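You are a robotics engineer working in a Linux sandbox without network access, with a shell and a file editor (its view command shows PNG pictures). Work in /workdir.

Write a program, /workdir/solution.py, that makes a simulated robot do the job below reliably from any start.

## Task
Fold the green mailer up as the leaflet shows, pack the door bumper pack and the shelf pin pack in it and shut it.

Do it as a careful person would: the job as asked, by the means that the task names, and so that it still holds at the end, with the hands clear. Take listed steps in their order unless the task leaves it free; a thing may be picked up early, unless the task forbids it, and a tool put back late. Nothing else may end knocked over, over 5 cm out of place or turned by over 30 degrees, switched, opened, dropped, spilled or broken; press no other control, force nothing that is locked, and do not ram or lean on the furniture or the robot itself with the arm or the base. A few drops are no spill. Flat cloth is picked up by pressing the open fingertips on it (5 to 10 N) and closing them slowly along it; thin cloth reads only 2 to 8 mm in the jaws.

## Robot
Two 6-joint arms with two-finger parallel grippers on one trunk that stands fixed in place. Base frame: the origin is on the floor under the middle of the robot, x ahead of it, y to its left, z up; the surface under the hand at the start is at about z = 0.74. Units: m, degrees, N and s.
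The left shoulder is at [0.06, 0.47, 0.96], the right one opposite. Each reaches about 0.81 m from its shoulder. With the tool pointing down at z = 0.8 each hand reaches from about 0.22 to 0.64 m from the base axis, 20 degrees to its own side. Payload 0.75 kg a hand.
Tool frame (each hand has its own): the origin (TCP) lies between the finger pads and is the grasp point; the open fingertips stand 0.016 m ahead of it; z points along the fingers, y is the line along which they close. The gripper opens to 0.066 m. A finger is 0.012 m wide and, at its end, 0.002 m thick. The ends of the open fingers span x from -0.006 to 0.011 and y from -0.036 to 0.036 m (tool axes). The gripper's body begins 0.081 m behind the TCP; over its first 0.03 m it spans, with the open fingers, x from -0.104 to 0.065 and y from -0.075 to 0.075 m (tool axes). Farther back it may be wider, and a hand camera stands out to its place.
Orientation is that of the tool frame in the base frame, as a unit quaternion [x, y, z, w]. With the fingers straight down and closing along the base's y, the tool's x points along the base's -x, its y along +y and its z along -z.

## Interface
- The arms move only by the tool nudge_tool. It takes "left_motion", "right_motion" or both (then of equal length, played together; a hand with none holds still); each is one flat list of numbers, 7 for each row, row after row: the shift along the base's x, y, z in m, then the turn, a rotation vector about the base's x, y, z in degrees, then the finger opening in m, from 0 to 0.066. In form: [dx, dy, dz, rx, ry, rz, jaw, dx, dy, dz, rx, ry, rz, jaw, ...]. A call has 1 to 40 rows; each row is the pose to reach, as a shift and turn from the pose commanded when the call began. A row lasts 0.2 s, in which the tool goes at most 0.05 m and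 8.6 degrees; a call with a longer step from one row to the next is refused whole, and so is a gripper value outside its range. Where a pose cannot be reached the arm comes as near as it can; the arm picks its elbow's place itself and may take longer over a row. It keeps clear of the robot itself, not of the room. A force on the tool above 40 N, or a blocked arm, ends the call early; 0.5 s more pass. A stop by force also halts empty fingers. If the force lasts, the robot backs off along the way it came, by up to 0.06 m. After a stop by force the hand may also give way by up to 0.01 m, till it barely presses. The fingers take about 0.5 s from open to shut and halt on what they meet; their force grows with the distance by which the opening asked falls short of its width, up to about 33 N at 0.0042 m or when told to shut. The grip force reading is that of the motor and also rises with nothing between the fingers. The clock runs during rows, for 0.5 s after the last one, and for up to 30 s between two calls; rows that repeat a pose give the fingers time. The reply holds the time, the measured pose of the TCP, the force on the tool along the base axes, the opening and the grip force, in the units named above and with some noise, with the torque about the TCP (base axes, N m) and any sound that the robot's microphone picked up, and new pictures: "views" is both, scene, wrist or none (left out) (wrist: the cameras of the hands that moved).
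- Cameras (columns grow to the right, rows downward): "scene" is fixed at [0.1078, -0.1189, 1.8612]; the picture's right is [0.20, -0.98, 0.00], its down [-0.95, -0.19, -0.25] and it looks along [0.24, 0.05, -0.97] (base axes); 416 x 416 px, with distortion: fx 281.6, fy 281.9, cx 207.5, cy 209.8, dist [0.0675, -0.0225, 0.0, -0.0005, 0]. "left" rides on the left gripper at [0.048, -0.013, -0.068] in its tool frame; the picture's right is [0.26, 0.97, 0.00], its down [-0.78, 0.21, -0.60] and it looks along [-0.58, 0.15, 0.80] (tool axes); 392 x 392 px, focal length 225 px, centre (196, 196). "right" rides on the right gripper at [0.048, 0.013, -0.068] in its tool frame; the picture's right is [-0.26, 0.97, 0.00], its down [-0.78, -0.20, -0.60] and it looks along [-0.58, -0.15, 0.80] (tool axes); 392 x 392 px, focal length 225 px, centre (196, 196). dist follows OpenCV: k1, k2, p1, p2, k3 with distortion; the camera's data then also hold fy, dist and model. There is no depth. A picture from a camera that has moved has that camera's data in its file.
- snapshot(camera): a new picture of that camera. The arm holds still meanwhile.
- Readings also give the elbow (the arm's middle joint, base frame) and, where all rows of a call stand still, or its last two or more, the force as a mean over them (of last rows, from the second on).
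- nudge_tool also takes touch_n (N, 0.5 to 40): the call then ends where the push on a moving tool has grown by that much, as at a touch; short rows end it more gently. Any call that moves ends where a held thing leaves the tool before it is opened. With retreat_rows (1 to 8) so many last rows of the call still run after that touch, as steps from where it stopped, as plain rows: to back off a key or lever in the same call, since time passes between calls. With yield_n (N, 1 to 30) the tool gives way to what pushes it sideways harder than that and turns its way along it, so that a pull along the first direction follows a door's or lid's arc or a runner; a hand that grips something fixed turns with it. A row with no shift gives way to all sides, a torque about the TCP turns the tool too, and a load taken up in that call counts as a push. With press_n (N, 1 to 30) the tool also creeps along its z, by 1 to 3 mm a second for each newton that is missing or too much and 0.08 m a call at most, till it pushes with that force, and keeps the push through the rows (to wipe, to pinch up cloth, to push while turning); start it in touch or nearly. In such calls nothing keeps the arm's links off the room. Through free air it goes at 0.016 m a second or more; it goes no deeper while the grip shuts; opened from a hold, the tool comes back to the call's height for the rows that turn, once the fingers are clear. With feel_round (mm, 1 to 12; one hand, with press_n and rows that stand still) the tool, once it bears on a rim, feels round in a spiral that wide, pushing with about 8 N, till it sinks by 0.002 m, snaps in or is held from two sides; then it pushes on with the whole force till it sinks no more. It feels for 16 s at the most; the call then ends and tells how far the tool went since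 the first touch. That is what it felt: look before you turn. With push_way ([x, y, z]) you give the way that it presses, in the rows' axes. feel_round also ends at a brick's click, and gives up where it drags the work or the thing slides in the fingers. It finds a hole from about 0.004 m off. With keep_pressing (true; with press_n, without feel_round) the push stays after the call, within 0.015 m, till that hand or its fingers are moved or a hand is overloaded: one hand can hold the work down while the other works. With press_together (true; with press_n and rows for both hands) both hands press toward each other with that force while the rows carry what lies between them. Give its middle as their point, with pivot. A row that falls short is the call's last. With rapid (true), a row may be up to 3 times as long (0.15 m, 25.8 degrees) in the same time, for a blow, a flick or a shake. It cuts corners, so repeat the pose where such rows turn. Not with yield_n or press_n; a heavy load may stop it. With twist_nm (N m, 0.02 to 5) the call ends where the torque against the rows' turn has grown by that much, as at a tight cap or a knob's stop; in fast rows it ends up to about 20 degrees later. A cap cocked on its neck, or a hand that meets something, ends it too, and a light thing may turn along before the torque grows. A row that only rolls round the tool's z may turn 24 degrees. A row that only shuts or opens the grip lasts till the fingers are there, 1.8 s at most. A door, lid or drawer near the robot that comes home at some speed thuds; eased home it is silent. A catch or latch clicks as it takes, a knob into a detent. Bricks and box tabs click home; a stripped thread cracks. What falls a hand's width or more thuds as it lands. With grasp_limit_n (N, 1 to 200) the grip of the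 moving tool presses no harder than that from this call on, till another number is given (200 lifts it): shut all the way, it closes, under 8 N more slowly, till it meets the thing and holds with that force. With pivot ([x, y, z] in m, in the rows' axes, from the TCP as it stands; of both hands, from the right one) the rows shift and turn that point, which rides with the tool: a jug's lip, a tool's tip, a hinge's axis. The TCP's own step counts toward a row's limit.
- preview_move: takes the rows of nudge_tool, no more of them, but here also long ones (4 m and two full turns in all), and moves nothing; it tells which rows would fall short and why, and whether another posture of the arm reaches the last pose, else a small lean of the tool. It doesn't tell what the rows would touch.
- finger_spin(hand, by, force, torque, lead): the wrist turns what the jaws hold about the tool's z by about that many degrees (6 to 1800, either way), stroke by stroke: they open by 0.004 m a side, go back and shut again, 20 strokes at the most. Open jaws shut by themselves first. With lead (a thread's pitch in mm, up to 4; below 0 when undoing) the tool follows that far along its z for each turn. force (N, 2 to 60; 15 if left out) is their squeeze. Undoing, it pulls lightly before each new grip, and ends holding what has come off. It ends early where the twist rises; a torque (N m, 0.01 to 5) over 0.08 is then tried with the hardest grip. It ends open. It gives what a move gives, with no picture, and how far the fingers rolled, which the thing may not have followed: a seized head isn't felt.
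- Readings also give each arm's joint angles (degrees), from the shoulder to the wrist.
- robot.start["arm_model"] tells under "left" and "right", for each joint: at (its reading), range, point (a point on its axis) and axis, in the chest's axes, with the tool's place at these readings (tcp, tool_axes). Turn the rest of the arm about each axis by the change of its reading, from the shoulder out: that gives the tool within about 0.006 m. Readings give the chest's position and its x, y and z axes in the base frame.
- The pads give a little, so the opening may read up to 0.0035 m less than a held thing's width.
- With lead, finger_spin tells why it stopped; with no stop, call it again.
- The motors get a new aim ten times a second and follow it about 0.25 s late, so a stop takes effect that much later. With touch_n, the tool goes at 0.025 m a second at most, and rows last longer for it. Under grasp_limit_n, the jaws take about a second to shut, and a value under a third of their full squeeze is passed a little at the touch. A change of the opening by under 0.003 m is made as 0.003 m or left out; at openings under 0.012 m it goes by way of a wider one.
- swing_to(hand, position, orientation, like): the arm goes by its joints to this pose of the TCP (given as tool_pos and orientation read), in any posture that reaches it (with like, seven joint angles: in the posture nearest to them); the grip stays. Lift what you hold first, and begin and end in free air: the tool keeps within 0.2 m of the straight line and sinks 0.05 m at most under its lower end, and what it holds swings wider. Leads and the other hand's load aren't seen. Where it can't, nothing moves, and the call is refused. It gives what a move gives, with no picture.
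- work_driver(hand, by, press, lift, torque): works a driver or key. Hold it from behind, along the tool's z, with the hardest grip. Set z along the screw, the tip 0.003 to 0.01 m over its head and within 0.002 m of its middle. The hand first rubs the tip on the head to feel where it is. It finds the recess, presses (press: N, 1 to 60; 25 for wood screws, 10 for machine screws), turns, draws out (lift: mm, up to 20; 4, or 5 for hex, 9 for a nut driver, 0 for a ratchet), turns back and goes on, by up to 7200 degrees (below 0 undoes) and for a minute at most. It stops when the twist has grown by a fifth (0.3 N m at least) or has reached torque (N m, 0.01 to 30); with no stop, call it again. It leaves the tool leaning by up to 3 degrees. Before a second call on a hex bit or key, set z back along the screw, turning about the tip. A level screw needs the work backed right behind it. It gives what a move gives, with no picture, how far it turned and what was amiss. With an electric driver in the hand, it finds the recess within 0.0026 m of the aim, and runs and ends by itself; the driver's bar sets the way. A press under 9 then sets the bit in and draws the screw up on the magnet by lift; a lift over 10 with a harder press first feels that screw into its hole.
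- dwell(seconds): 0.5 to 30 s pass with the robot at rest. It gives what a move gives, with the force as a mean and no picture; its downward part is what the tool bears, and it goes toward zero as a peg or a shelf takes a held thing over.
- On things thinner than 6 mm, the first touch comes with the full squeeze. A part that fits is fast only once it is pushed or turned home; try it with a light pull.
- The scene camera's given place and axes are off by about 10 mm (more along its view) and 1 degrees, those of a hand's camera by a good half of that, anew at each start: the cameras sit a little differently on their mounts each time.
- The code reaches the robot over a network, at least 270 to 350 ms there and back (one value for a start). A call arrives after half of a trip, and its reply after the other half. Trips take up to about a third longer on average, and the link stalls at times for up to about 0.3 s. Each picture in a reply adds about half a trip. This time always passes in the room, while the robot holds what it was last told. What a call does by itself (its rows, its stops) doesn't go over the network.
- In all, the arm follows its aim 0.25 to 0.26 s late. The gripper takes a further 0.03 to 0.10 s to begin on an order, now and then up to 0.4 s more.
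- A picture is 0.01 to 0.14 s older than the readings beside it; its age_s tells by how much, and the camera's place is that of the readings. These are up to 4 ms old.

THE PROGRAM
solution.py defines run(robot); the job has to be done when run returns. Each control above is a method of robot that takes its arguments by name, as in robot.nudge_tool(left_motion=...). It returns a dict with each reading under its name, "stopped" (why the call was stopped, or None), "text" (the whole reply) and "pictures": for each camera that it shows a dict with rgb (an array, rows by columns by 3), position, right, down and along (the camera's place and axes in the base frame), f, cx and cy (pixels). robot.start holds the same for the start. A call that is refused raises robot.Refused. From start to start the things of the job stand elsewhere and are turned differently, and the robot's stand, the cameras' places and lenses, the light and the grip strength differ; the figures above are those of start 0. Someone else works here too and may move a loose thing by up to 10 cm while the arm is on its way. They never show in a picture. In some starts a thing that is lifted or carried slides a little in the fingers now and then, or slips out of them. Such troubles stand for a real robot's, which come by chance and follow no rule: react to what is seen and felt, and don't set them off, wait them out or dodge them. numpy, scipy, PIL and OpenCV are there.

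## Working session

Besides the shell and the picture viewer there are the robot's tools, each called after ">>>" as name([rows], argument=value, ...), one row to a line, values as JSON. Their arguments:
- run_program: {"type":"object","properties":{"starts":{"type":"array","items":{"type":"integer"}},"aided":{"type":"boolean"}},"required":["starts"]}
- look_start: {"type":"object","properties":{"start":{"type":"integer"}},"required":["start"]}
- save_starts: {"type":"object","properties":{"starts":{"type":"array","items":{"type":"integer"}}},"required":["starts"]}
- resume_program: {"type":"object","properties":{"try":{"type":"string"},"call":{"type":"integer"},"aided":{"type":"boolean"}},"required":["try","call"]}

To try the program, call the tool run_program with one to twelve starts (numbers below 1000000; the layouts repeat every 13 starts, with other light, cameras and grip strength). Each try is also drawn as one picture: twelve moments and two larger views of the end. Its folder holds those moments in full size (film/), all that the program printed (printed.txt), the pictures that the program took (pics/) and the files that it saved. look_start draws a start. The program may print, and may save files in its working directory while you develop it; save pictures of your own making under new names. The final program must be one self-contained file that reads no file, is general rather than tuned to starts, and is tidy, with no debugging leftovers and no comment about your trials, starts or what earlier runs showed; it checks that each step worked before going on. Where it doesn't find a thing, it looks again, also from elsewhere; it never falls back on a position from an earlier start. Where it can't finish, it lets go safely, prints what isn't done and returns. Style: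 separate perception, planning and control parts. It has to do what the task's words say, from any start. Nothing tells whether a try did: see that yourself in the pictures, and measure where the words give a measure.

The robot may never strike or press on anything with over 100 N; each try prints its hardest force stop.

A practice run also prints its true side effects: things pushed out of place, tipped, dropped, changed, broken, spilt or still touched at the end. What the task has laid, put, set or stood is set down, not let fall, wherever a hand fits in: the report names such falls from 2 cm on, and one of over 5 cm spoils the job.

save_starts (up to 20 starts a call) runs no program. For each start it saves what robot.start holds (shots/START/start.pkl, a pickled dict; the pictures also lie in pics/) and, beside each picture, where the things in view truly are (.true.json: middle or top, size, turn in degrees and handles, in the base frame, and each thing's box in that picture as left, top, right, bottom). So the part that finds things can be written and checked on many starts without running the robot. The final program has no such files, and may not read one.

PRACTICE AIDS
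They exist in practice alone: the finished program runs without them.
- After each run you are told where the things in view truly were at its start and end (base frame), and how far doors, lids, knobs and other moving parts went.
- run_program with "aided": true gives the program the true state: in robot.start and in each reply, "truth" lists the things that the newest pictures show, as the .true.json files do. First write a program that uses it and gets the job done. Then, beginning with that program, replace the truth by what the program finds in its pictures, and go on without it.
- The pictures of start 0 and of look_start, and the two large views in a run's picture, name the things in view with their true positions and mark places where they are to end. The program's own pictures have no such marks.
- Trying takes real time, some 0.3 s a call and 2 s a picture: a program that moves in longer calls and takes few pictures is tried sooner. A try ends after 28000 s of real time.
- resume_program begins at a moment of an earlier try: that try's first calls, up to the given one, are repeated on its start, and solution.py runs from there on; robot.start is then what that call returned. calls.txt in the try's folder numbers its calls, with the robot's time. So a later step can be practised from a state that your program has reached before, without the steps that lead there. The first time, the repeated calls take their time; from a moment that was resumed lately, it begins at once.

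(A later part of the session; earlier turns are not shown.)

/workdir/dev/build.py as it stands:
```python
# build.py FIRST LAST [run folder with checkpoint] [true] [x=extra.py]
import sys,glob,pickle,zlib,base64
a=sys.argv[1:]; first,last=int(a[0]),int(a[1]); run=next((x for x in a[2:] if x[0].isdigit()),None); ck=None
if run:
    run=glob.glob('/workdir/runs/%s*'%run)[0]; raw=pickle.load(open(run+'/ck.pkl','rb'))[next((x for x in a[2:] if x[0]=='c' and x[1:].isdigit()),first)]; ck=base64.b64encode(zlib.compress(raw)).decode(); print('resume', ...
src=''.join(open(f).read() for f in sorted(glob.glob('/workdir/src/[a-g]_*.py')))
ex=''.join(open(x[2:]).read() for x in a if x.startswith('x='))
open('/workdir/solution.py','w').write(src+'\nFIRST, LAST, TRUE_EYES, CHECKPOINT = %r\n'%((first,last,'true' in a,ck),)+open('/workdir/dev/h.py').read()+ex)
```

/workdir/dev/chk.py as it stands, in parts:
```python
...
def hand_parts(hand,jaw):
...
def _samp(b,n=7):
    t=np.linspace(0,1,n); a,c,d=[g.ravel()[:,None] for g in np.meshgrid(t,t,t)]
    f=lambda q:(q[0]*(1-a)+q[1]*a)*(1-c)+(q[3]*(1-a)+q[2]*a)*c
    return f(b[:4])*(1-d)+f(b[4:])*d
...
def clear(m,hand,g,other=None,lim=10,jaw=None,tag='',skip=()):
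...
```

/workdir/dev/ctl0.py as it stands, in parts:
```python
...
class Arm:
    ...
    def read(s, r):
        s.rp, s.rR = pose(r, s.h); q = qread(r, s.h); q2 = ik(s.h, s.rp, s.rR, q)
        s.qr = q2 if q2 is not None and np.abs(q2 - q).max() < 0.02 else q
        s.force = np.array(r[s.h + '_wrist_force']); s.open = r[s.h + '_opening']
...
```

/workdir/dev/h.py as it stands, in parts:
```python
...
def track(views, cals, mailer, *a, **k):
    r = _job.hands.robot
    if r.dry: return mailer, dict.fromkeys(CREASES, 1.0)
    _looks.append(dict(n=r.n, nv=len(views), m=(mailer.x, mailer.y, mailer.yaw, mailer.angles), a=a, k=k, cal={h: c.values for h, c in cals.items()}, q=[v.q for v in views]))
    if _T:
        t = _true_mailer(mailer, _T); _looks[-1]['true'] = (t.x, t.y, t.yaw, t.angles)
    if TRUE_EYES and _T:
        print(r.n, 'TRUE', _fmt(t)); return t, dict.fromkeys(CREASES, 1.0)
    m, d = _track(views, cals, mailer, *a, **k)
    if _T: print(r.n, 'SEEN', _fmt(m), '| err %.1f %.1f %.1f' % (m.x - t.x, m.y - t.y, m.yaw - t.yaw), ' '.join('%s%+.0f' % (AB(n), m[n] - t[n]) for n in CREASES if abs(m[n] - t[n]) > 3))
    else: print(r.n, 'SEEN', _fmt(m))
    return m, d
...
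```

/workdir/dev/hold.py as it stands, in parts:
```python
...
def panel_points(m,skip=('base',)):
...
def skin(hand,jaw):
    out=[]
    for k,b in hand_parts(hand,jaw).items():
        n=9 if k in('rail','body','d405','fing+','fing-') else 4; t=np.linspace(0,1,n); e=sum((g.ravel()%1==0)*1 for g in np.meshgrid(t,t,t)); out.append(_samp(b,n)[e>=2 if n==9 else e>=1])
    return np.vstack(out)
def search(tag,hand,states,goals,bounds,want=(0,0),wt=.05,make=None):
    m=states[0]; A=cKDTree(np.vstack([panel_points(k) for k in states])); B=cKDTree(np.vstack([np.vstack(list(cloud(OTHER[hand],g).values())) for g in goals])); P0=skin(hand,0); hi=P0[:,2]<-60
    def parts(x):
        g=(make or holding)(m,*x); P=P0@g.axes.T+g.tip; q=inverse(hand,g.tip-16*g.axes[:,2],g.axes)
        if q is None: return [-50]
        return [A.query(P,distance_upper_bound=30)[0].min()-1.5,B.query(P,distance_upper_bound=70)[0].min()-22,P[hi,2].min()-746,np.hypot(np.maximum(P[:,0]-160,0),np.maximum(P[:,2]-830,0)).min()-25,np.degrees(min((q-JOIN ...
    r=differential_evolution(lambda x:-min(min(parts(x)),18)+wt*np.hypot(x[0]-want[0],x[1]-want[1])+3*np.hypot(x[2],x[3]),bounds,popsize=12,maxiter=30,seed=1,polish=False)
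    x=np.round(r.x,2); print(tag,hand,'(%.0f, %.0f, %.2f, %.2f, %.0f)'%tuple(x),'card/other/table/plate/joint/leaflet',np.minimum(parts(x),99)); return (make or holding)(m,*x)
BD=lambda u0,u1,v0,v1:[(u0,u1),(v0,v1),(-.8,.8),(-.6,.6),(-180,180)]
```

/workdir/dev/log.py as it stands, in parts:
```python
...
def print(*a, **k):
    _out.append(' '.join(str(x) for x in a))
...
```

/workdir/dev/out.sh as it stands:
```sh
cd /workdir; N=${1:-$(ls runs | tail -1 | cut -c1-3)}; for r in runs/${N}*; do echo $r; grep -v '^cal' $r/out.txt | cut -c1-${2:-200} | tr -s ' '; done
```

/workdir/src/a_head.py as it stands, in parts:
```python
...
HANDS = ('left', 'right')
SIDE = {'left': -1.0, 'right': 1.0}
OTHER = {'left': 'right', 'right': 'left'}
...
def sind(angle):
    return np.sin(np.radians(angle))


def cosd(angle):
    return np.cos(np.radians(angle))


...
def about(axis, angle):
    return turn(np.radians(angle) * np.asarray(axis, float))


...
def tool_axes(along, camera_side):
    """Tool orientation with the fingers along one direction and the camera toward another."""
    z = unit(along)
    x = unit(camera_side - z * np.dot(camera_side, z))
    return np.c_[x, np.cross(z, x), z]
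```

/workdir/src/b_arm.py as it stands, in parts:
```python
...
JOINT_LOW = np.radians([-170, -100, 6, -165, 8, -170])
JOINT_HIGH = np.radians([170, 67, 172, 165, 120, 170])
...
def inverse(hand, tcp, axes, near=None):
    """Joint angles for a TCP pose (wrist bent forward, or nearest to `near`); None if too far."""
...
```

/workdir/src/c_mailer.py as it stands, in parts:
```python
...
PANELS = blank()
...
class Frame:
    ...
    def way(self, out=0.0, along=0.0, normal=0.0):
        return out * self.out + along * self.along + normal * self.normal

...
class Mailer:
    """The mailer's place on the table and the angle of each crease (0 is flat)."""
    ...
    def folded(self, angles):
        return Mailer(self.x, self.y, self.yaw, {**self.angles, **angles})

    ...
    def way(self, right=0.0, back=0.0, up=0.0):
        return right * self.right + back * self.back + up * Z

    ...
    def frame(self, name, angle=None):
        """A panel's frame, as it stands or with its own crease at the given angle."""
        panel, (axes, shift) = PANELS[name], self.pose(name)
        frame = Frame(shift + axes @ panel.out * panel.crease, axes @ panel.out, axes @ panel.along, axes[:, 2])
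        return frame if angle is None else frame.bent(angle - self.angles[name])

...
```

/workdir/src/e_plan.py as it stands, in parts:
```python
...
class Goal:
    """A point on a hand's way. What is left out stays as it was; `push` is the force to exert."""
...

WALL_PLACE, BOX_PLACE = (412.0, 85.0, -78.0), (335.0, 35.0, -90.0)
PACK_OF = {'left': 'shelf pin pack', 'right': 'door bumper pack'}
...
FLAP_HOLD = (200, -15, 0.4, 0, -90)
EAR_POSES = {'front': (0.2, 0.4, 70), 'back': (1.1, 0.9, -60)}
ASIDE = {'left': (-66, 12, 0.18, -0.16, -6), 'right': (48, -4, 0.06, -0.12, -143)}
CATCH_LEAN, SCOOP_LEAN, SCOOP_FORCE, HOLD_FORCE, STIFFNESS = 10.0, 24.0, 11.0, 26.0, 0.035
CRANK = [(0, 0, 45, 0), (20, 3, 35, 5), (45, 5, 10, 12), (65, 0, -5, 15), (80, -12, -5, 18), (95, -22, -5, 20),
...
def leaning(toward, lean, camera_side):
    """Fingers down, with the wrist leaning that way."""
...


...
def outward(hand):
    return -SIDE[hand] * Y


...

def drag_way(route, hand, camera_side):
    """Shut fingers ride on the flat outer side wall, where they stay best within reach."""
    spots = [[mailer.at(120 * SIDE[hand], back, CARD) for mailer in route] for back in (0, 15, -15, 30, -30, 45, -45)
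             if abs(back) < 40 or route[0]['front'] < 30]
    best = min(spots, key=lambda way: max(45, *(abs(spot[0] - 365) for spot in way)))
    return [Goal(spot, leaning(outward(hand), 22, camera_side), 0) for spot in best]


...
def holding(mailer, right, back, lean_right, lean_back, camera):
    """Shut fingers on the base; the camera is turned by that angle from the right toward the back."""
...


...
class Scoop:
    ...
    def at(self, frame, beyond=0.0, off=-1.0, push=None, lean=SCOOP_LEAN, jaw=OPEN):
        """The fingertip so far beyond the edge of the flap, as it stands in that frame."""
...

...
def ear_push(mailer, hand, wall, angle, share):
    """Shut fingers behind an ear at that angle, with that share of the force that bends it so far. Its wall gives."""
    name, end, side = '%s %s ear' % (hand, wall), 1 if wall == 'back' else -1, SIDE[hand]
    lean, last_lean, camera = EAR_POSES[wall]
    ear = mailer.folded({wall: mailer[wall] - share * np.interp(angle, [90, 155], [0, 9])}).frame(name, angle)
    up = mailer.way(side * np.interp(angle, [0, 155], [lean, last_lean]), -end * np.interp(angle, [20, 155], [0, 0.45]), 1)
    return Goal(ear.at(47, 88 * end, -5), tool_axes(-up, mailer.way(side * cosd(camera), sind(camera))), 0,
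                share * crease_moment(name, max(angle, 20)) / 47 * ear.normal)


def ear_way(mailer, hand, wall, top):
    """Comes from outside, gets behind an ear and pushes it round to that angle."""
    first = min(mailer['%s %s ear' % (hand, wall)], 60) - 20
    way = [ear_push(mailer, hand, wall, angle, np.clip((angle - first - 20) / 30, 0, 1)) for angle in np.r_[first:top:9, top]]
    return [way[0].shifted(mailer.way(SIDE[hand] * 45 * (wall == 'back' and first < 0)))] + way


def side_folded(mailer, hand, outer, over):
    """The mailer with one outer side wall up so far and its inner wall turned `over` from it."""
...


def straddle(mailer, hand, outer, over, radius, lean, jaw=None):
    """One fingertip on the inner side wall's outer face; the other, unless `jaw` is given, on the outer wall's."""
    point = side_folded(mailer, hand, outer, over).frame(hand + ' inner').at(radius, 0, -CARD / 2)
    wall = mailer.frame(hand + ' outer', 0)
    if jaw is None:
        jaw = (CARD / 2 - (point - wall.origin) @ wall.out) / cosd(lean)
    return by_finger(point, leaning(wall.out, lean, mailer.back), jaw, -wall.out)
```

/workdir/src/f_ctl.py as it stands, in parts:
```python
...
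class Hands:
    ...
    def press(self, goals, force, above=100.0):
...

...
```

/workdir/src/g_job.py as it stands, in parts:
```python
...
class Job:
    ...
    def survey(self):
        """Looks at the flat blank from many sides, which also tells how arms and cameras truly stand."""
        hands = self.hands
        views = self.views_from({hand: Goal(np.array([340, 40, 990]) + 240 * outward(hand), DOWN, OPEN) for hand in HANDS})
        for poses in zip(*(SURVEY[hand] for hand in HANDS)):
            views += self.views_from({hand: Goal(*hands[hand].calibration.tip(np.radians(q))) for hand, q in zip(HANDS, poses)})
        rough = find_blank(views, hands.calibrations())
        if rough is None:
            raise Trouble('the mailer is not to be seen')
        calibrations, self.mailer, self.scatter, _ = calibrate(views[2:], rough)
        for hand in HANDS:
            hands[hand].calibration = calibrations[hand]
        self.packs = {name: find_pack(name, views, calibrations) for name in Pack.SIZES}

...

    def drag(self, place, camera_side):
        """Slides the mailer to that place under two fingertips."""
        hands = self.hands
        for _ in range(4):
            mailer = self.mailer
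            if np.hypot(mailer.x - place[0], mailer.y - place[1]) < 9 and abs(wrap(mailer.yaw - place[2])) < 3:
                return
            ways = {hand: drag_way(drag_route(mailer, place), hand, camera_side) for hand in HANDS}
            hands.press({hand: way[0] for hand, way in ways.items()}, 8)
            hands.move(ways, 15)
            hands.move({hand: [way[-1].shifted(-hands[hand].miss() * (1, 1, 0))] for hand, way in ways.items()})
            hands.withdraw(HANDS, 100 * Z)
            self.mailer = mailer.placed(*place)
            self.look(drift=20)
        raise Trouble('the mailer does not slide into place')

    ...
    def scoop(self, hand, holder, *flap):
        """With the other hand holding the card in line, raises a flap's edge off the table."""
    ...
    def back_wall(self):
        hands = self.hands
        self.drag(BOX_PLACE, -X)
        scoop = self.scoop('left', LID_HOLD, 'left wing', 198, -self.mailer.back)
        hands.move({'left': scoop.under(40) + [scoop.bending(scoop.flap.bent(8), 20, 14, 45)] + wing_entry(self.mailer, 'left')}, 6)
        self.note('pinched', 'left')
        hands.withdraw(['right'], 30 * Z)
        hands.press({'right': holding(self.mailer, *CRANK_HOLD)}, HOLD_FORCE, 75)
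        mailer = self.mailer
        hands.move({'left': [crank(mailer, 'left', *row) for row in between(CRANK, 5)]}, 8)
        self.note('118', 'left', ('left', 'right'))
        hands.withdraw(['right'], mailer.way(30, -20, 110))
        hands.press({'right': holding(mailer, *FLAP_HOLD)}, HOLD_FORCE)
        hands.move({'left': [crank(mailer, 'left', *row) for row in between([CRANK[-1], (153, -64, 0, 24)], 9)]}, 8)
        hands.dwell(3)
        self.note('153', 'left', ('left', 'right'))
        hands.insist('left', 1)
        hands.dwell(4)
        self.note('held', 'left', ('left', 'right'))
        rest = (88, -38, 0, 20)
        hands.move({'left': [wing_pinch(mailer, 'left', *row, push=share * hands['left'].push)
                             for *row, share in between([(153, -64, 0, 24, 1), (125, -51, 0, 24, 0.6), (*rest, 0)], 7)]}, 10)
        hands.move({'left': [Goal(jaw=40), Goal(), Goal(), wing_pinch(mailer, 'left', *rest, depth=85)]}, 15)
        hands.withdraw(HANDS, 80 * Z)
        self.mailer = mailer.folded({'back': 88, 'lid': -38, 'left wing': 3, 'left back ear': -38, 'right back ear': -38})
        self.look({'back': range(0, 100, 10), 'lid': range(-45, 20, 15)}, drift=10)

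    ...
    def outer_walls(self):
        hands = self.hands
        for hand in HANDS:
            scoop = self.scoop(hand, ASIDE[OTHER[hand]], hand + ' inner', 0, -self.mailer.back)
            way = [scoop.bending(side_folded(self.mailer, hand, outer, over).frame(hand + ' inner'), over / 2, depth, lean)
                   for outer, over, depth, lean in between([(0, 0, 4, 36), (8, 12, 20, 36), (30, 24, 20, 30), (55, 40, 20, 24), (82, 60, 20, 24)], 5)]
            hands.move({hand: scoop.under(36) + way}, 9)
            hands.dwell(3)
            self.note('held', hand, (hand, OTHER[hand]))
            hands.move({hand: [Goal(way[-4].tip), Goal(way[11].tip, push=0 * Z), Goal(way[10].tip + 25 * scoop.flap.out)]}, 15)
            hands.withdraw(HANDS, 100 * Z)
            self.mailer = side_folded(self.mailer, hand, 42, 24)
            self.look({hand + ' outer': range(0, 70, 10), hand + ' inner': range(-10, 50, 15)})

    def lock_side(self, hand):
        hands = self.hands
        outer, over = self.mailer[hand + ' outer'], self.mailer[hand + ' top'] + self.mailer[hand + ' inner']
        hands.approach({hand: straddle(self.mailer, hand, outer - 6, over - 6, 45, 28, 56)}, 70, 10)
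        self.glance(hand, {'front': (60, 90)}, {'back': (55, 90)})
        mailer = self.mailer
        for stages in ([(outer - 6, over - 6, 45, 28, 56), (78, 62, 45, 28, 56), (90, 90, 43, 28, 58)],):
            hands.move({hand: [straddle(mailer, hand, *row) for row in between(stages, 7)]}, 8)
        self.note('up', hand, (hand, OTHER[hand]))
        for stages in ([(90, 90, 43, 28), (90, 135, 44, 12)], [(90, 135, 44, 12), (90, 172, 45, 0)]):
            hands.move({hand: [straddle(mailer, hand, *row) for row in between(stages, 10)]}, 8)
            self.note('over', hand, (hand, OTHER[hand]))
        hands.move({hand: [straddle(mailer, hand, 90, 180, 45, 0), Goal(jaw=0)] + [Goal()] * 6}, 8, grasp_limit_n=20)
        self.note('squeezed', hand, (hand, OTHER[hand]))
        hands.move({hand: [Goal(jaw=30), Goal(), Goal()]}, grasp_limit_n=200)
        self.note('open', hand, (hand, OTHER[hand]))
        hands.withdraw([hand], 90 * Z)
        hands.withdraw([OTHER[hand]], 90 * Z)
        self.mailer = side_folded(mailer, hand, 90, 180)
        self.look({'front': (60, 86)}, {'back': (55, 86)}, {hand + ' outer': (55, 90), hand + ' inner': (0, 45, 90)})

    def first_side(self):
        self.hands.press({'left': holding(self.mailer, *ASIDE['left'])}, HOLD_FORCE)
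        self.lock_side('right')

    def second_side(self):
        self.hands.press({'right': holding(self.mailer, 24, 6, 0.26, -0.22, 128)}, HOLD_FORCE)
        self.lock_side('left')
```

View /workdir/runs/035_start4/film.png

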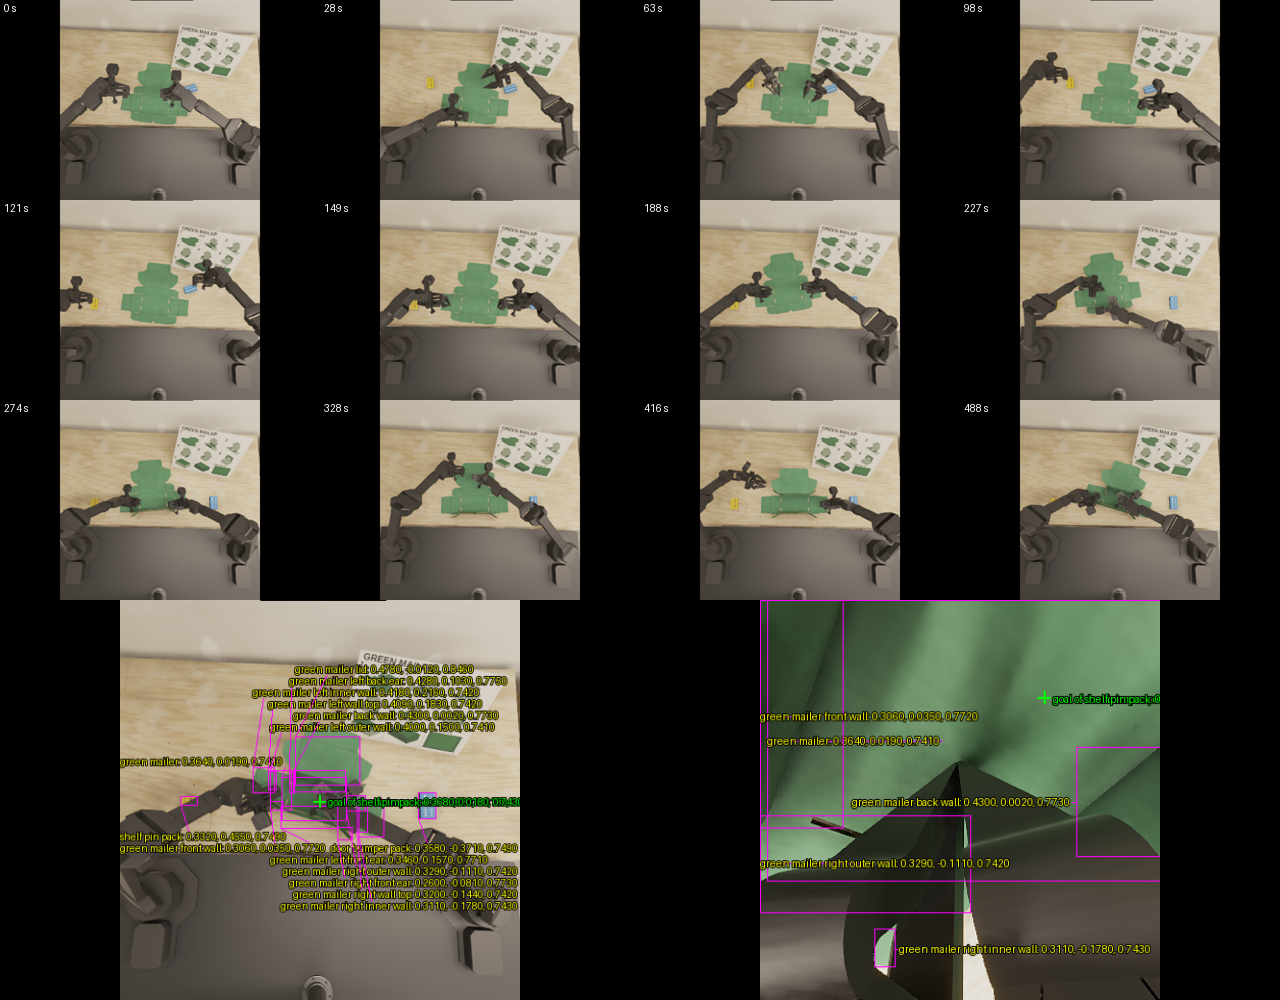

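```bash
cd /workdir
cat > /tmp/s2.py <<'E'
exec(open('dev/hold.py').read())
import itertools
def push(m,hand,wall,angle,P,h=14,r=48):
    lean,last,away,cam=P
    name,end,side='%s %s ear'%(hand,wall),1 if wall=='back' else -1,SIDE[hand]
    ear=m.frame(name,angle)
    up=m.way(side*np.interp(angle,[0,155],[lean,last]),end*np.interp(angle,[-40,10,45,155],[0,away,away,-.45]),1)
    return Goal(ear.at(r,(64+h)*end,-5),tool_axes(-up,m.way(side*cosd(cam),sind(cam))),0)
def ev(m,hand,wall,P):
    name='%s %s ear'%(hand,wall); T=cKDTree(panel_points(m,('base',name,hand+' outer',hand+' top',hand+' inner'))); S=skin(hand,0); hi=S[:,2]<-60; out=[]; ratio=[]
    F=np.vstack([_samp(b,12) for k,b in hand_parts(hand,0).items() if k[:3] in('tip','fin')]); o=PANELS[name].outline.astype('f4')
    for a in (-52,-30,0,15,30,60,90,125,157):
        g=push(m,hand,wall,a,P); A=S@g.axes.T+g.tip; q=inverse(hand,g.tip-16*g.axes[:,2],g.axes)
        if q is None: return None
        out.append([T.query(A,distance_upper_bound=40)[0].min()-1.5,A[hi,2].min()-743,np.hypot(np.maximum(A[:,0]-160,0),np.maximum(A[:,2]-830,0)).min()-22,np.degrees(min((q-JOINT_LOW).min(),(JOINT_HIGH-q).min(),q[2]-.55)),np.maximum(A[:,1]+40,520+.5*(A[:,2]-740)-A[:,0]).min()])
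        if a in(15,30):
            f=m.frame(name,a); d=F@g.axes.T+g.tip-f.origin; c=np.c_[d@f.out,d@f.along,d@f.normal]; c=c[[cv2.pointPolygonTest(o,(float(p[0]),float(p[1])),False)>=0 for p in c]]; p=c[c[:,2].argmax()]; ratio.append((abs(p[1])-64)/p[0])
    return np.minimum(np.min(out,0),99),max(ratio)
for x in (335,360,385):
  m=Mailer(x,30,-90,{'front':90,'back':88,'lid':-38,**{h+' front ear':-26 for h in HANDS},**{h+' back ear':-38 for h in HANDS}})
  for wall in ('front','back'):
    R=[]
    for P in itertools.product((.6,.9,1.2),(.6,.9),(0,.35),(-120,-90,-60,-30,30,60,90)):
        e=[ev(m,h,wall,P) for h in HANDS]
        if None in e: continue
        mm=np.minimum(e[0][0],e[1][0]); r=max(e[0][1],e[1][1]); R.append((min(mm.min(),12)-30*max(r-.5,0),P,mm,r))
    for s,P,mm,r in sorted(R,key=lambda t:-t[0])[:3]: print(x,wall,P,mm,'%.2f'%r)
E
time python3 /tmp/s2.py
```

```text
335 front (0.6, 0.6, 0, -120) [ 1.1 39.3 -2.2  8.2 99. ] 0.53
335 front (0.6, 0.9, 0, -120) [ 0.3 26.7 -2.2  8.2 99. ] 0.55
335 front (0.6, 0.9, 0.35, -120) [ 0.3 26.7 -2.2 -5.6 99. ] 0.52
335 back (1.2, 0.9, 0, -60) [ 9.6 15.2 84.4  6.6 23.6] 0.43
335 back (0.9, 0.9, 0, -60) [ 6.5 33.3 83.9  6.6 31.3] 0.45
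335 back (1.2, 0.9, 0.35, -60) [ 5.9 13.7 90.7  6.6 23.6] 0.29
360 front (1.2, 0.9, 0, -30) [12.3 28.  12.3 23.  99. ] 0.45
360 front (1.2, 0.9, 0.35, -30) [12.3 22.  12.3 16.4 99. ] 0.51
360 front (0.9, 0.9, 0, -30) [12.3 28.4 13.7 20.8 99. ] 0.55
360 back (0.9, 0.9, 0, -60) [ 6.5 33.3 99.   6.   6.3] 0.45
360 back (1.2, 0.9, 0, -30) [ 5.9 26.5 99.   6.   5.2] 0.31
360 back (1.2, 0.9, 0.35, -30) [ 5.6 18.9 99.   6.   5.2] 0.35
385 front (1.2, 0.9, 0, -30) [12.3 28.  37.1 20.6 85.9] 0.45
385 front (1.2, 0.9, 0.35, -30) [12.3 22.  37.1 20.5 93.3] 0.51
385 front (0.9, 0.9, 0, -30) [12.3 28.4 35.3 20.6 86.2] 0.55
385 back (0.6, 0.6, 0.35, 60) [-0.7 43.8 96.5 -2.6 10.9] 0.49
385 back (1.2, 0.6, 0.35, 30) [ 1.6 14.4 99.  -2.6  5. ] 0.51
385 back (0.9, 0.6, 0, 30) [ 1.6 31.6 99.  -2.6 14.2] 0.53
real	0m37.037s
user	0m36.986s
sys	0m0.116s
```

```bash
cd /workdir; python3 - <<'E'
p='src/e_plan.py'; s=open(p).read()
s=s.replace("WALL_PLACE, BOX_PLACE = (412.0, 85.0, -78.0), (335.0, 35.0, -90.0)","WALL_PLACE, LID_PLACE, BOX_PLACE = (412.0, 85.0, -78.0), (335.0, 35.0, -90.0), (362.0, 10.0, -90.0)")
s=s.replace("EAR_POSES = {'front': (0.2, 0.4, 70), 'back': (1.1, 0.9, -60)}","EAR_CAMERA = {'front': -30, 'back': -50}")
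s=s.replace("""    lean, last_lean, camera = EAR_POSES[wall]
    ear = mailer.folded({wall: mailer[wall] - share * np.interp(angle, [90, 155], [0, 9])}).frame(name, angle)
    up = mailer.way(side * np.interp(angle, [0, 155], [lean, last_lean]), -end * np.interp(angle, [20, 155], [0, 0.45]), 1)
    return Goal(ear.at(47, 88 * end, -5), tool_axes(-up, mailer.way(side * cosd(camera), sind(camera))), 0,
""","""    ear = mailer.folded({wall: mailer[wall] - share * np.interp(angle, [90, 155], [0, 5])}).frame(name, angle)
    up = mailer.way(side * np.interp(angle, [0, 155], [1.2, 0.9]), -end * np.interp(angle, [45, 155], [0, 0.45]), 1)
    return Goal(ear.at(47, 80 * end, -5), tool_axes(-up, mailer.way(side * cosd(EAR_CAMERA[wall]), sind(EAR_CAMERA[wall]))), 0,
""")
open(p,'w').write(s)
p='src/g_job.py'; s=open(p).read()
s=s.replace("self.drag(BOX_PLACE, -X)","self.drag(LID_PLACE, -X)")
s=s.replace("""        hands = self.hands
        for hand in HANDS:
            hands.press({OTHER[hand]: holding(self.mailer, *ASIDE[OTHER[hand]])}, HOLD_FORCE)
            for wall in ('back', 'front'):""","""        hands = self.hands
        self.drag(BOX_PLACE, X)
        for hand in HANDS:
            hands.press({OTHER[hand]: holding(self.mailer, *ASIDE[OTHER[hand]])}, HOLD_FORCE)
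            for wall in ('back', 'front'):""")
open(p,'w').write(s)
p='dev/h.py'; s=open(p).read()
s=s.replace("if abs(m[n] - t[n]) > 3))","if abs(m[n] - t[n]) > (1.5 if n in ('front', 'back') else 3.5)))")
open(p,'w').write(s)
E
cat > /tmp/s1.py <<'E'
exec(open('dev/hold.py').read())
m0=Mailer(*BOX_PLACE,{'front':90,'back':86,'lid':-38,**{h+' front ear':-26 for h in HANDS},**{h+' back ear':-38 for h in HANDS}})
for hand in HANDS:
    W=[g for w in ('back','front') for g in ear_way(m0,hand,w,157)][::2]
    o=OTHER[hand]; s=SIDE[o]
    st=[m0.folded({o+' front ear':a,o+' back ear':b}) for a,b in ((-26,-38),(97,97))]
    search('ears',o,st,W,BD(*sorted((s*0,s*85)),-25,25),(s*40,0),.02)
    m=m0.folded({h+' %s ear'%w:95 for h in HANDS for w in ('front','back')})
    W=[straddle(m,hand,*r) for r in ((40,20,45,28,56),(90,90,43,28,58),(90,135,44,12),(90,172,45,0))]
    for g in W: clear(m,hand,g,tag='straddle')
    search('lock',o,[m,side_folded(m,o,45,25),side_folded(m,o,90,180)],W,BD(*sorted((s*0,s*85)),-25,25),(s*40,0),.02)
E
python3 /tmp/s1.py
```

```text
ears right (42, -1, 0.14, -0.07, 86) card/other/table/plate/joint/leaflet [18.3 22.7 52.5 64.1 18.1 99. ]
straddle l r342 UNREACHABLE [ 27  17 123  45  36 171] 
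straddle l r411  [  43   28  106   40   33 -169] 
straddle l r448  [  48   34   96   12   42 -141] 
straddle l r473  [  50   38   89    0   53 -130] 
lock right (20, -11, 0.45, -0.02, 142) card/other/table/plate/joint/leaflet [ 5.4 18.  37.4 80.3  5.1 99. ]
ears left (-49, -5, -0.03, -0.02, 86) card/other/table/plate/joint/leaflet [17.9 18.4 57.  67.1 18.3 99. ]
straddle r r351 UNREACHABLE [ 30  18 120  45  35 174] 
straddle r r425  [  45   30  102   38   33 -165] 
straddle r r463  [  49   36   92   11   44 -138] 
straddle r r488  [  52   41   84    0   55 -128] 
lock left (-30, 15, -0.21, -0.32, 47) card/other/table/plate/joint/leaflet [11.9 10.7 42.5 63.8 13.1 99. ]
```

```bash
cd /workdir; python3 - <<'E'
p='src/e_plan.py'; s=open(p).read()
s=s.replace("leaning(wall.out, lean, mailer.back), jaw, -wall.out)","about(mailer.right, 7) @ leaning(wall.out, lean, -mailer.back), jaw, -wall.out)")
s=s.replace("ASIDE = {'left': (-66, 12, 0.18, -0.16, -6), 'right': (48, -4, 0.06, -0.12, -143)}","ASIDE = {'left': (-45, -4, -0.05, -0.02, 86), 'right': (42, -1, 0.14, -0.07, 86)}")
open(p,'w').write(s)
E
cat > /tmp/s1.py <<'E'
exec(open('dev/hold.py').read())
m0=Mailer(*BOX_PLACE,{'front':90,'back':88,'lid':-36})
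for hand in HANDS:
    o=OTHER[hand]; s=SIDE[o]
    m=m0.folded({h+' %s ear'%w:95 for h in HANDS for w in ('front','back')})
    W=[straddle(m,hand,*r) for r in ((40,20,45,28,56),(90,90,43,28,58),(90,135,44,12),(90,172,45,0))]
    for g in W: clear(m,hand,g,tag='straddle',lim=16)
    print(W[-1].axes[:,2]@m.back)
    search('lock',o,[m,side_folded(m,o,45,25),side_folded(m,o,90,180)],W,BD(*sorted((s*0,s*85)),-25,25),(s*40,0),.02)
E
python3 /tmp/s1.py; python3 dev/build.py 5 6 035; python3 dev/dry.py 4 | tail -32
```

```text
straddle l r323  [ 29  14 127  50  28 -16] 
straddle l r396  [ 45  26 110  39  24   9] 
straddle l r432  [ 50  32 100   4  34  46] 
straddle l r456  [53 36 94 -8 46 58] 
0.12186934340514748
lock right (30, 12, 0.22, -0.36, 126) card/other/table/plate/joint/leaflet [12.4 11.5 41.3 49.6 18.  99. ]
straddle r r333  [ 32  16 125  49  27 -12] 
straddle r r410  [ 47  28 106  36  25  15] 
straddle r r447  [52 34 96  3 36 48] 
straddle r r472  [54 39 89 -8 49 59] 
0.12186934340514748
lock left (-25, 17, -0.29, -0.33, 49) card/other/table/plate/joint/leaflet [12.2 11.5 41.3 63.1 11.5 99. ]
resume 035_start4 call 161
: self.path(hand, goals, step, by_joints) for hand, goals in ways.items()}
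                   ~~~~~~~~~^^^^^^^^^^^^^^^^^^^^^^^^^^^^^^
  File "solution.py", line 835, in path
    raise Trouble('the %s hand cannot reach %s' % (hand, np.round(end)))
Trouble: the left hand cannot reach [338. 156. 767.]

== step 5 fold the ears in call 161 t 0
^^^^^^^^^^^^^^^^^^^^^^^^^^^^^^^^^^^^^^^^^^^^^^^^^^^^^^^^^^^^^^
  File "solution.py", line 850, in move
    paths = {hand: self.path(hand, goals, step, by_joints) for hand, goals in ways.items()}
                   ~~~~~~~~~^^^^^^^^^^^^^^^^^^^^^^^^^^^^^^
  File "solution.py", line 835, in path
    raise Trouble('the %s hand cannot reach %s' % (hand, np.round(end)))
Trouble: the left hand cannot reach [338. 156. 767.]

dry 1 calls 8 s
```

```bash
cd /workdir; cat > /tmp/s1.py <<'E'
exec(open('dev/hold.py').read())
m=Mailer(*LID_PLACE,{'front':90,'back':88,'lid':-36,**{h+' front ear':-26 for h in HANDS},**{h+' back ear':-38 for h in HANDS}})
for hand in HANDS:
  for cam in (-90,-130,180):
    for tilt in (0,.12):
      g=holding(m,120*SIDE[hand],0,.4*SIDE[hand],-tilt,90-SIDE[hand]*(90-cam)); clear(m,hand,g,lim=25,tag='%d %.2f'%(cam,tilt))
E
python3 /tmp/s1.py
```

```text
-90 0.00 l r362  [ 41  29 118  43  25   3] d405/left wing -1
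-90 0.12 l r345  [ 43  27 122  46  16   1] cam/left front ear 21; d405/left wing 15
-130 0.00 l r362  [ 41  29 118  43  25  41] rail/left wing 22
-130 0.12 l r345  [ 43  27 122  46  16  39] 
180 0.00 l r362  [ 41  29 118  43  25  93] rail/left wing 15
180 0.12 l r345  [ 43  27 122  46  16  89] 
-90 0.00 r r411  [ 48  34 106  33  27  20] d405/right wing -1
-90 0.12 r r396  [ 51  33 110  28  18  27] cam/right front ear 21; d405/right wing 15
-130 0.00 r r411  [ 48  34 106  33  27  58] rail/right wing 22
-130 0.12 r r396  [ 51  33 110  28  18  64] 
180 0.00 r r411  [ 48  34 106  33  27 110] rail/right wing 15
180 0.12 r r396  [ 51  33 110  28  18 114] 
```

```bash
cd /workdir; python3 - <<'E'
p='src/e_plan.py'; s=open(p).read()
s=s.replace("def drag_way(route, hand, camera_side):","def drag_way(route, hand):")
s=s.replace("    return [Goal(spot, leaning(outward(hand), 22, camera_side), 0) for spot in best]","    axes = leaning(outward(hand), 22, -X - 0.85 * outward(hand) * (route[0]['back'] > 30))\n    return [Goal(spot, axes, 0) for spot in best]")
s=s.replace("CATCH_LEAN, SCOOP","LOCK_HOLD = {'left': (-28, 15, -0.28, -0.33, 50), 'right': (30, 12, 0.22, -0.36, 126)}\nCATCH_LEAN, SCOOP",1)
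open(p,'w').write(s)
p='src/g_job.py'; s=open(p).read()
s=s.replace("def drag(self, place, camera_side):","def drag(self, place):").replace("place), hand, camera_side)","place), hand)").replace("_PLACE, -X)","_PLACE)").replace("_PLACE, X)","_PLACE)")
s=s.replace("holding(self.mailer, *ASIDE['left'])}, HOLD_FORCE)\n        self.lock_side('right')","holding(self.mailer, *LOCK_HOLD['left'])}, HOLD_FORCE)\n        self.lock_side('right')").replace("holding(self.mailer, 24, 6, 0.26, -0.22, 128)","holding(self.mailer, *LOCK_HOLD['right'])")
open(p,'w').write(s)
E
python3 dev/build.py 5 6 035; python3 dev/dry.py 4 | tail -32
```

```text
resume 035_start4 call 161
== step 5 fold the ears in call 161 t 0
   5 ears>drag hands.move(ways, 15) :: l.rail/lid 10
   6 ears>drag hands.move({hand: [way[-1].shifted(-hands[hand].mi :: l.rail/lid 6 l.rail/lw 9 l.carr/lbe 9 l.carr/lw 8 r.rail/rw 10
   7 ears>drag hands.withdraw(HANDS, 100 * Z) :: l.rail/lid 6 l.carr/lbe 9 l.carr/lw 8 r.rail/rw 10 l.d405/lw 10
   16 ears hands.move({hand: way}, 9) :: l.tip/lbe -1 l.fing/lbe -1
   20 ears hands.approach({hand: way[0]}, 90) :: l.tip/lfe 3
   21 ears hands.approach({hand: way[0]}, 90) :: l.fing/lfe 0
   22 ears hands.move({hand: way}, 9) :: l.fing/lfe -1 l.tip/lfe -1 l.fing/lbe -1 l.carr/lbe 5
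   23 ears hands.move({hand: [ear_push(self.mailer, hand, wal :: l.carr/lbe 5 l.fing/lbe 2
   34 ears hands.move({hand: way}, 9) :: r.tip/rbe -1 r.fing/rbe -1
   38 ears hands.approach({hand: way[0]}, 90) :: r.tip/rfe 3
   39 ears hands.approach({hand: way[0]}, 90) :: r.fing/rfe 1
   40 ears hands.move({hand: way}, 9) :: r.fing/rfe -1 r.tip/rfe -1 r.fing/rbe -0 r.carr/rbe 4
   41 ears hands.move({hand: [ear_push(self.mailer, hand, wal :: r.carr/rbe 5 r.fing/rbe 2
== step 6 fold the outer side walls call 215 t 180
   52 outer_walls hands.move({hand: scoop.under(36) + way}, 9) :: l.tip/li -1 HANDS 19
   53 outer_walls hands.move({hand: scoop.under(36) + way}, 9) :: HANDS 2
   64 outer_walls hands.move({hand: scoop.under(36) + way}, 9) :: r.tip/ri -1 HANDS 9
   65 outer_walls hands.move({hand: scoop.under(36) + way}, 9) :: HANDS 3
== end call 247 t 281
dry 68 calls 281 s
```

```bash
cd /workdir; python3 - <<'E'
p='src/e_plan.py'; s=open(p).read()
s=s.replace("[0, 155], [1.2, 0.9]), -end * np.interp(angle, [45, 155], [0, 0.45])","[45, 155], [1.2, 0.75]), -end * np.interp(angle, [45, 155], [0, 0.38])")
s=s.replace("60) - 20\n    way = [ear_push(mailer, hand, wall, angle, np.clip((angle - first - 20) / 30","60) - 24\n    way = [ear_push(mailer, hand, wall, angle, np.clip((angle - first - 24) / 30")
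s=s.replace("45 * (wall == 'back' and first < 0)","45 * (first < 0)")
open(p,'w').write(s)
p='src/g_job.py'; s=open(p).read()
s=s.replace("self.scoop(hand, ASIDE[OTHER[hand]], hand + ' inner', 0, -self.mailer.back)","self.scoop(hand, LOCK_HOLD[OTHER[hand]], hand + ' inner', 8, -self.mailer.back)")
open(p,'w').write(s)
E
python3 dev/build.py 5 6 035; python3 dev/dry.py 4 | tail -22
```

```text
resume 035_start4 call 161
== step 5 fold the ears in call 161 t 0
   5 ears>drag hands.move(ways, 15) :: l.rail/lid 10
   6 ears>drag hands.move({hand: [way[-1].shifted(-hands[hand].mi :: l.rail/lid 6 l.rail/lw 9 l.carr/lbe 9 l.carr/lw 8 r.rail/rw 10
   7 ears>drag hands.withdraw(HANDS, 100 * Z) :: l.rail/lid 6 l.carr/lbe 9 l.carr/lw 8 r.rail/rw 10 l.d405/lw 10
   16 ears hands.move({hand: way}, 9) :: l.tip/lbe -1 l.fing/lbe -1
   22 ears hands.move({hand: way}, 9) :: l.tip/lfe 2 l.fing/lfe -1 l.fing/lbe 1 l.carr/lbe 8
   23 ears hands.move({hand: [ear_push(self.mailer, hand, wal :: l.carr/lbe 7 l.fing/lbe 2
   34 ears hands.move({hand: way}, 9) :: r.tip/rbe -1 r.fing/rbe -1 HANDS 24
   40 ears hands.move({hand: way}, 9) :: r.tip/rfe -1 r.fing/rfe -1 r.fing/rbe -1 r.carr/rbe 8
   41 ears hands.move({hand: [ear_push(self.mailer, hand, wal :: r.carr/rbe 7 r.fing/rbe 2
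== step 6 fold the outer side walls call 215 t 182
   53 outer_walls hands.move({hand: scoop.under(36) + way}, 9) :: l.tip/li -1
   67 outer_walls hands.move({hand: scoop.under(36) + way}, 9) :: r.tip/ri -1
== end call 251 t 291
dry 72 calls 291 s
```

>>> resume_program(try="035_start4", call=161, aided=true)

```text
start 4: the program ran to its end; ended at 780 s after 120 calls; force stops 0; side effects: none; picture: runs/036_start4/film.png
truly, at the start (base frame, m): green mailer middle [0.334, 0.038, 0.741], turned -94.0 degrees; door bumper pack middle [0.454, -0.21, 0.749], turned 110.0 degrees; green mailer inside top [0.338, 0.038, 0.743], turned -94.0 degrees; shelf pin pack middle [0.48, 0.357, 0.749], turned -172.0 degrees; green mailer right outer wall middle [0.323, -0.097, 0.741], turned to 0.0 degrees (shut 90.0, open 0.0); green mailer right wall top middle [0.321, -0.131, 0.741], turned to 0.0 degrees (shut 90.0, open 0.0); green mailer right back ear middle [0.418, -0.098, 0.741], turned to 0.0 degrees (shut 90.0, open 0.0); green mailer right inner wall middle [0.318, -0.166, 0.741], turned to 0.0 degrees (shut 90.0, open 0.0); green mailer right front ear middle [0.23, -0.083, 0.741], turned to -0.0 degrees (shut 90.0, open 0.0); green mailer back wall middle [0.429, 0.031, 0.741], turned to -0.0 degrees (shut 90.0, open 0.0); green mailer front wall middle [0.239, 0.045, 0.741], turned to 0.0 degrees (shut 90.0, open 0.0); green mailer left wall top middle [0.347, 0.207, 0.741], turned to 0.0 degrees (shut 90.0, open 0.0); green mailer right lid wing middle [0.515, -0.092, 0.741], turned to 0.0 degrees (shut 90.0, open 0.0); green mailer left inner wall middle [0.349, 0.241, 0.741], turned to 0.0 degrees (shut 90.0, open 0.0); green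 mailer left outer wall middle [0.344, 0.173, 0.741], turned to 0.0 degrees (shut 90.0, open 0.0); green mailer lid middle [0.523, 0.023, 0.741], turned to -0.0 degrees (shut 90.0, open 0.0)
truly, at the end (base frame, m): green mailer middle [0.36, 0.018, 0.741], turned -89.0 degrees; door bumper pack middle [0.358, -0.371, 0.749], turned 1.0 degrees; green mailer inside top [0.364, 0.018, 0.743], turned -89.0 degrees; shelf pin pack middle [0.332, 0.455, 0.749], turned -179.0 degrees; green mailer left inner wall middle [0.359, 0.178, 0.823], turned to 16.6 degrees (shut 90.0, open 0.0); green mailer right inner wall middle [0.362, -0.143, 0.824], turned to 3.1 degrees (shut 90.0, open 0.0); green mailer left wall top middle [0.359, 0.164, 0.792], turned to 1.3 degrees (shut 90.0, open 0.0); green mailer right wall top middle [0.362, -0.127, 0.794], turned to 8.2 degrees (shut 90.0, open 0.0); green mailer left lid wing middle [0.489, 0.134, 0.843], turned to 8.2 degrees (shut 90.0, open 0.0); green mailer left front ear middle [0.32, 0.113, 0.775], turned to 99.1 degrees (shut 90.0, open 0.0); green mailer right lid wing middle [0.493, -0.097, 0.84], turned to 0.1 degrees (shut 90.0, open 0.0); green mailer right front ear middle [0.321, -0.076, 0.775], turned to 102.4 degrees (shut 90.0, open 0.0); green mailer left outer wall middle [0.359, 0.142, 0.766], turned to 49.6 degrees (shut 90.0, open 0.0); green mailer right outer wall middle [0.362, -0.106, 0.766], turned to 51.1 degrees (shut 90.0, open 0.0); green mailer left back ear middle [0.403, 0.115, 0.778], turned to 95.2 degrees (shut 90.0, open 0.0); green mailer right back ear middle [0.405, -0.08, 0.778], turned to 94.0 degrees (shut 90.0, open 0.0)
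truly, parts that move: green mailer right outer wall turns from 90 (shut) to 0 (open) degrees: 0 at the start, -1.1 to 93.2 on the way, 51.1 at the end; green mailer right wall top turns from 90 (shut) to 0 (open) degrees: 0 at the start, -0.2 to 19.8 on the way, 8.2 at the end; green mailer right back ear turns from 90 (shut) to 0 (open) degrees: 0 at the start, -64.9 to 158.5 on the way, 94 at the end; green mailer right inner wall turns from 90 (shut) to 0 (open) degrees: 0 at the start, 0 to 13.7 on the way, 3.1 at the end; green mailer right front ear turns from 90 (shut) to 0 (open) degrees: -0 at the start, -58.2 to 172 on the way, 102.4 at the end; green mailer back wall turns from 90 (shut) to 0 (open) degrees: -0 at the start, -0 to 100.8 on the way, 75.6 at the end; green mailer front wall turns from 90 (shut) to 0 (open) degrees: 0 at the start, 0 to 154.8 on the way, 82.9 at the end; green mailer left wall top turns from 90 (shut) to 0 (open) degrees: 0 at the start, -0.4 to 10 on the way, 1.3 at the end
```

```bash
cd /workdir; sh dev/out.sh
```

```text
runs/036_start4
== step 5 fold the ears in call 161 t 429
171 SEEN @361 14 -90.2 front=89 back=84 lid=-40 lfe=-28 lbe=-33 lw=9 rfe=-27 rbe=-33 | err 1.7 0.2 0.1 front-2 rfe+4
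182 held @360 13 -90.2 front=91 back=81 lid=-39 lfe=-30 lbe=161 lw=8 rfe=-30 rbe=-33 | miss [-1.9 2.4 1.7] F [-2.1 -1.5 1.7] op 0.0
191 held @361 12 -90.8 front=83 back=81 lid=-39 lfe=167 lbe=95 rfe=-30 rbe=-33 | miss [ 0.9 -5.6 -2.3] F [-0.7 0.3 0.8] op 0.0
197 SEEN @361 13 -91.0 front=87 back=80 lid=-38 lfe=99 lbe=95 lw=9 rfe=-30 rbe=-35 | err -0.8 0.7 -0.2 front+5
208 held @362 12 -90.8 front=83 back=76 lid=-39 lfe=99 lbe=95 rfe=-30 rbe=158 | miss [0.9 4. 1.9] F [ 1.9 -1.7 1.7] op 0.0
217 held @364 13 -90.3 front=83 back=76 lfe=99 lbe=95 rfe=172 rbe=94 | miss [-2.4 -5.1 -0.2] F [ 1.6 -1.2 1. ] op 0.0
223 SEEN @364 14 -90.2 front=94 back=75 lid=-38 lfe=101 lbe=94 lw=10 rfe=110 rbe=94 | err 0.2 0.4 0.0 front+11 rfe+7
== step 6 fold the outer side walls call 223 t 622
232 SEEN @363 14 -90.5 front=94 back=75 lid=-38 lfe=101 lbe=94 lw=10 rfe=110 rbe=94 | err -0.7 1.0 -0.2 front+11 rfe+7
238 SEEN @363 14 -90.6 front=94 back=75 lid=-38 lfe=101 lbe=94 li=15 lw=10 rfe=110 rbe=94 | err -1.1 1.0 -0.4 front+11 rfe+7
243 held @364 13 -90.3 front=83 back=76 lid=-39 lfe=105 lbe=97 lo=92 lt=10 li=30 lw=8 rfe=102 rbe=94 | miss [-0.1 -0.3 0.1] F [-3.6 -3.1 0.7] op 66.0
249 SEEN @363 13 -90.2 front=96 back=75 lid=-39 lfe=100 lbe=94 lo=48 lt=12 li=9 lw=9 rfe=112 rbe=94 | err 0.3 0.4 0.0 front+13 lt+10 li-8 rfe+9
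258 SEEN @361 12 -89.8 front=96 back=75 lid=-39 lfe=100 lbe=94 lo=48 lt=12 li=9 lw=9 rfe=112 rbe=94 | err -1.6 -0.8 0.6 front+13 lt+10 li-8 rfe+9
264 SEEN @363 12 -89.8 front=96 back=75 lid=-39 lfe=100 lbe=94 lo=48 lt=12 li=9 lw=9 rfe=112 rbe=94 ri=6 | err -1.3 -0.8 0.2 front+13 lt+10 li-8 rfe+9 ri+4
270 SEEN @362 12 -89.5 front=96 back=75 lid=-39 lfe=100 lbe=94 lo=48 lt=12 li=9 lw=9 rfe=112 rbe=94 ri=10 | err -1.4 -1.1 0.4 front+13 lt+10 li-8 rfe+9 ri+8
275 held @364 13 -90.0 front=83 back=76 lid=-39 lfe=99 lbe=95 lo=50 rfe=125 rbe=103 ro=93 rt=20 ri=14 | miss [ 1.7 0.6 -1.8] F [ 5.3 -3.7 1.2] op 66.0
281 SEEN @363 14 -90.1 front=96 back=76 lid=-39 lfe=100 lbe=94 lo=48 lt=11 li=9 lw=9 rfe=106 rbe=93 ro=48 rt=11 ri=5 | err 0.4 0.5 0.1 front+13 lt+10 li-8 rfe+4
== end call 281 t 778
```

```bash
cd /workdir
sed -i "s/self.glance(hand, {'front': (60, 90)}, {'back': (55, 90)})/self.glance(hand)/" src/g_job.py; python3 dev/build.py 7 7 036 true; python3 dev/dry.py 4 | tail; python3 dev/ev.py 036 -1
```

```text
resume 036_start4 call 281
== step 7 lock the right side wall call 281 t 0
   9 first_side>lock_side hands.move({hand: [straddle(mailer, hand, *row) fo :: r.fing/ri -1 r.tip/ri -1 r.carr/ri 3
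   10 first_side>lock_side hands.move({hand: [straddle(mailer, hand, *row) fo :: r.carr/ri 7 r.rail/ri 3
   11 first_side>lock_side hands.move({hand: [straddle(mailer, hand, *row) fo :: r.rail/ri 1 r.tip/rfe 1 r.fing/rfe -1
   12 first_side>lock_side hands.move({hand: [straddle(mailer, hand, 90, 180, :: r.fing/rfe -0 r.tip/rbe -1 r.rail/ri 4
   13 first_side>lock_side hands.move({hand: [Goal(jaw=30), Goal(), Goal()]}, :: r.tip/rfe -1 r.tip/ro -1 r.rail/ri 4
== end call 301 t 57
dry 17 calls 57 s
281 2.4s err 0.4 0.5 0.1 front=95(83~0.3) back=75(76~0.6) lid=-39(-39~0.5) lfe=100(99~1.1) lbe=94(95~0.8) lo=48(50~0.7) lt=10(1~2.8) li=9(17~2.8) lw=9(8~2.0) rfe=106(102~1.1) rbe=93(94~1.0) ro=48(51~0.8) rt=11(8~3.6) ri=5(3~3.8)
```

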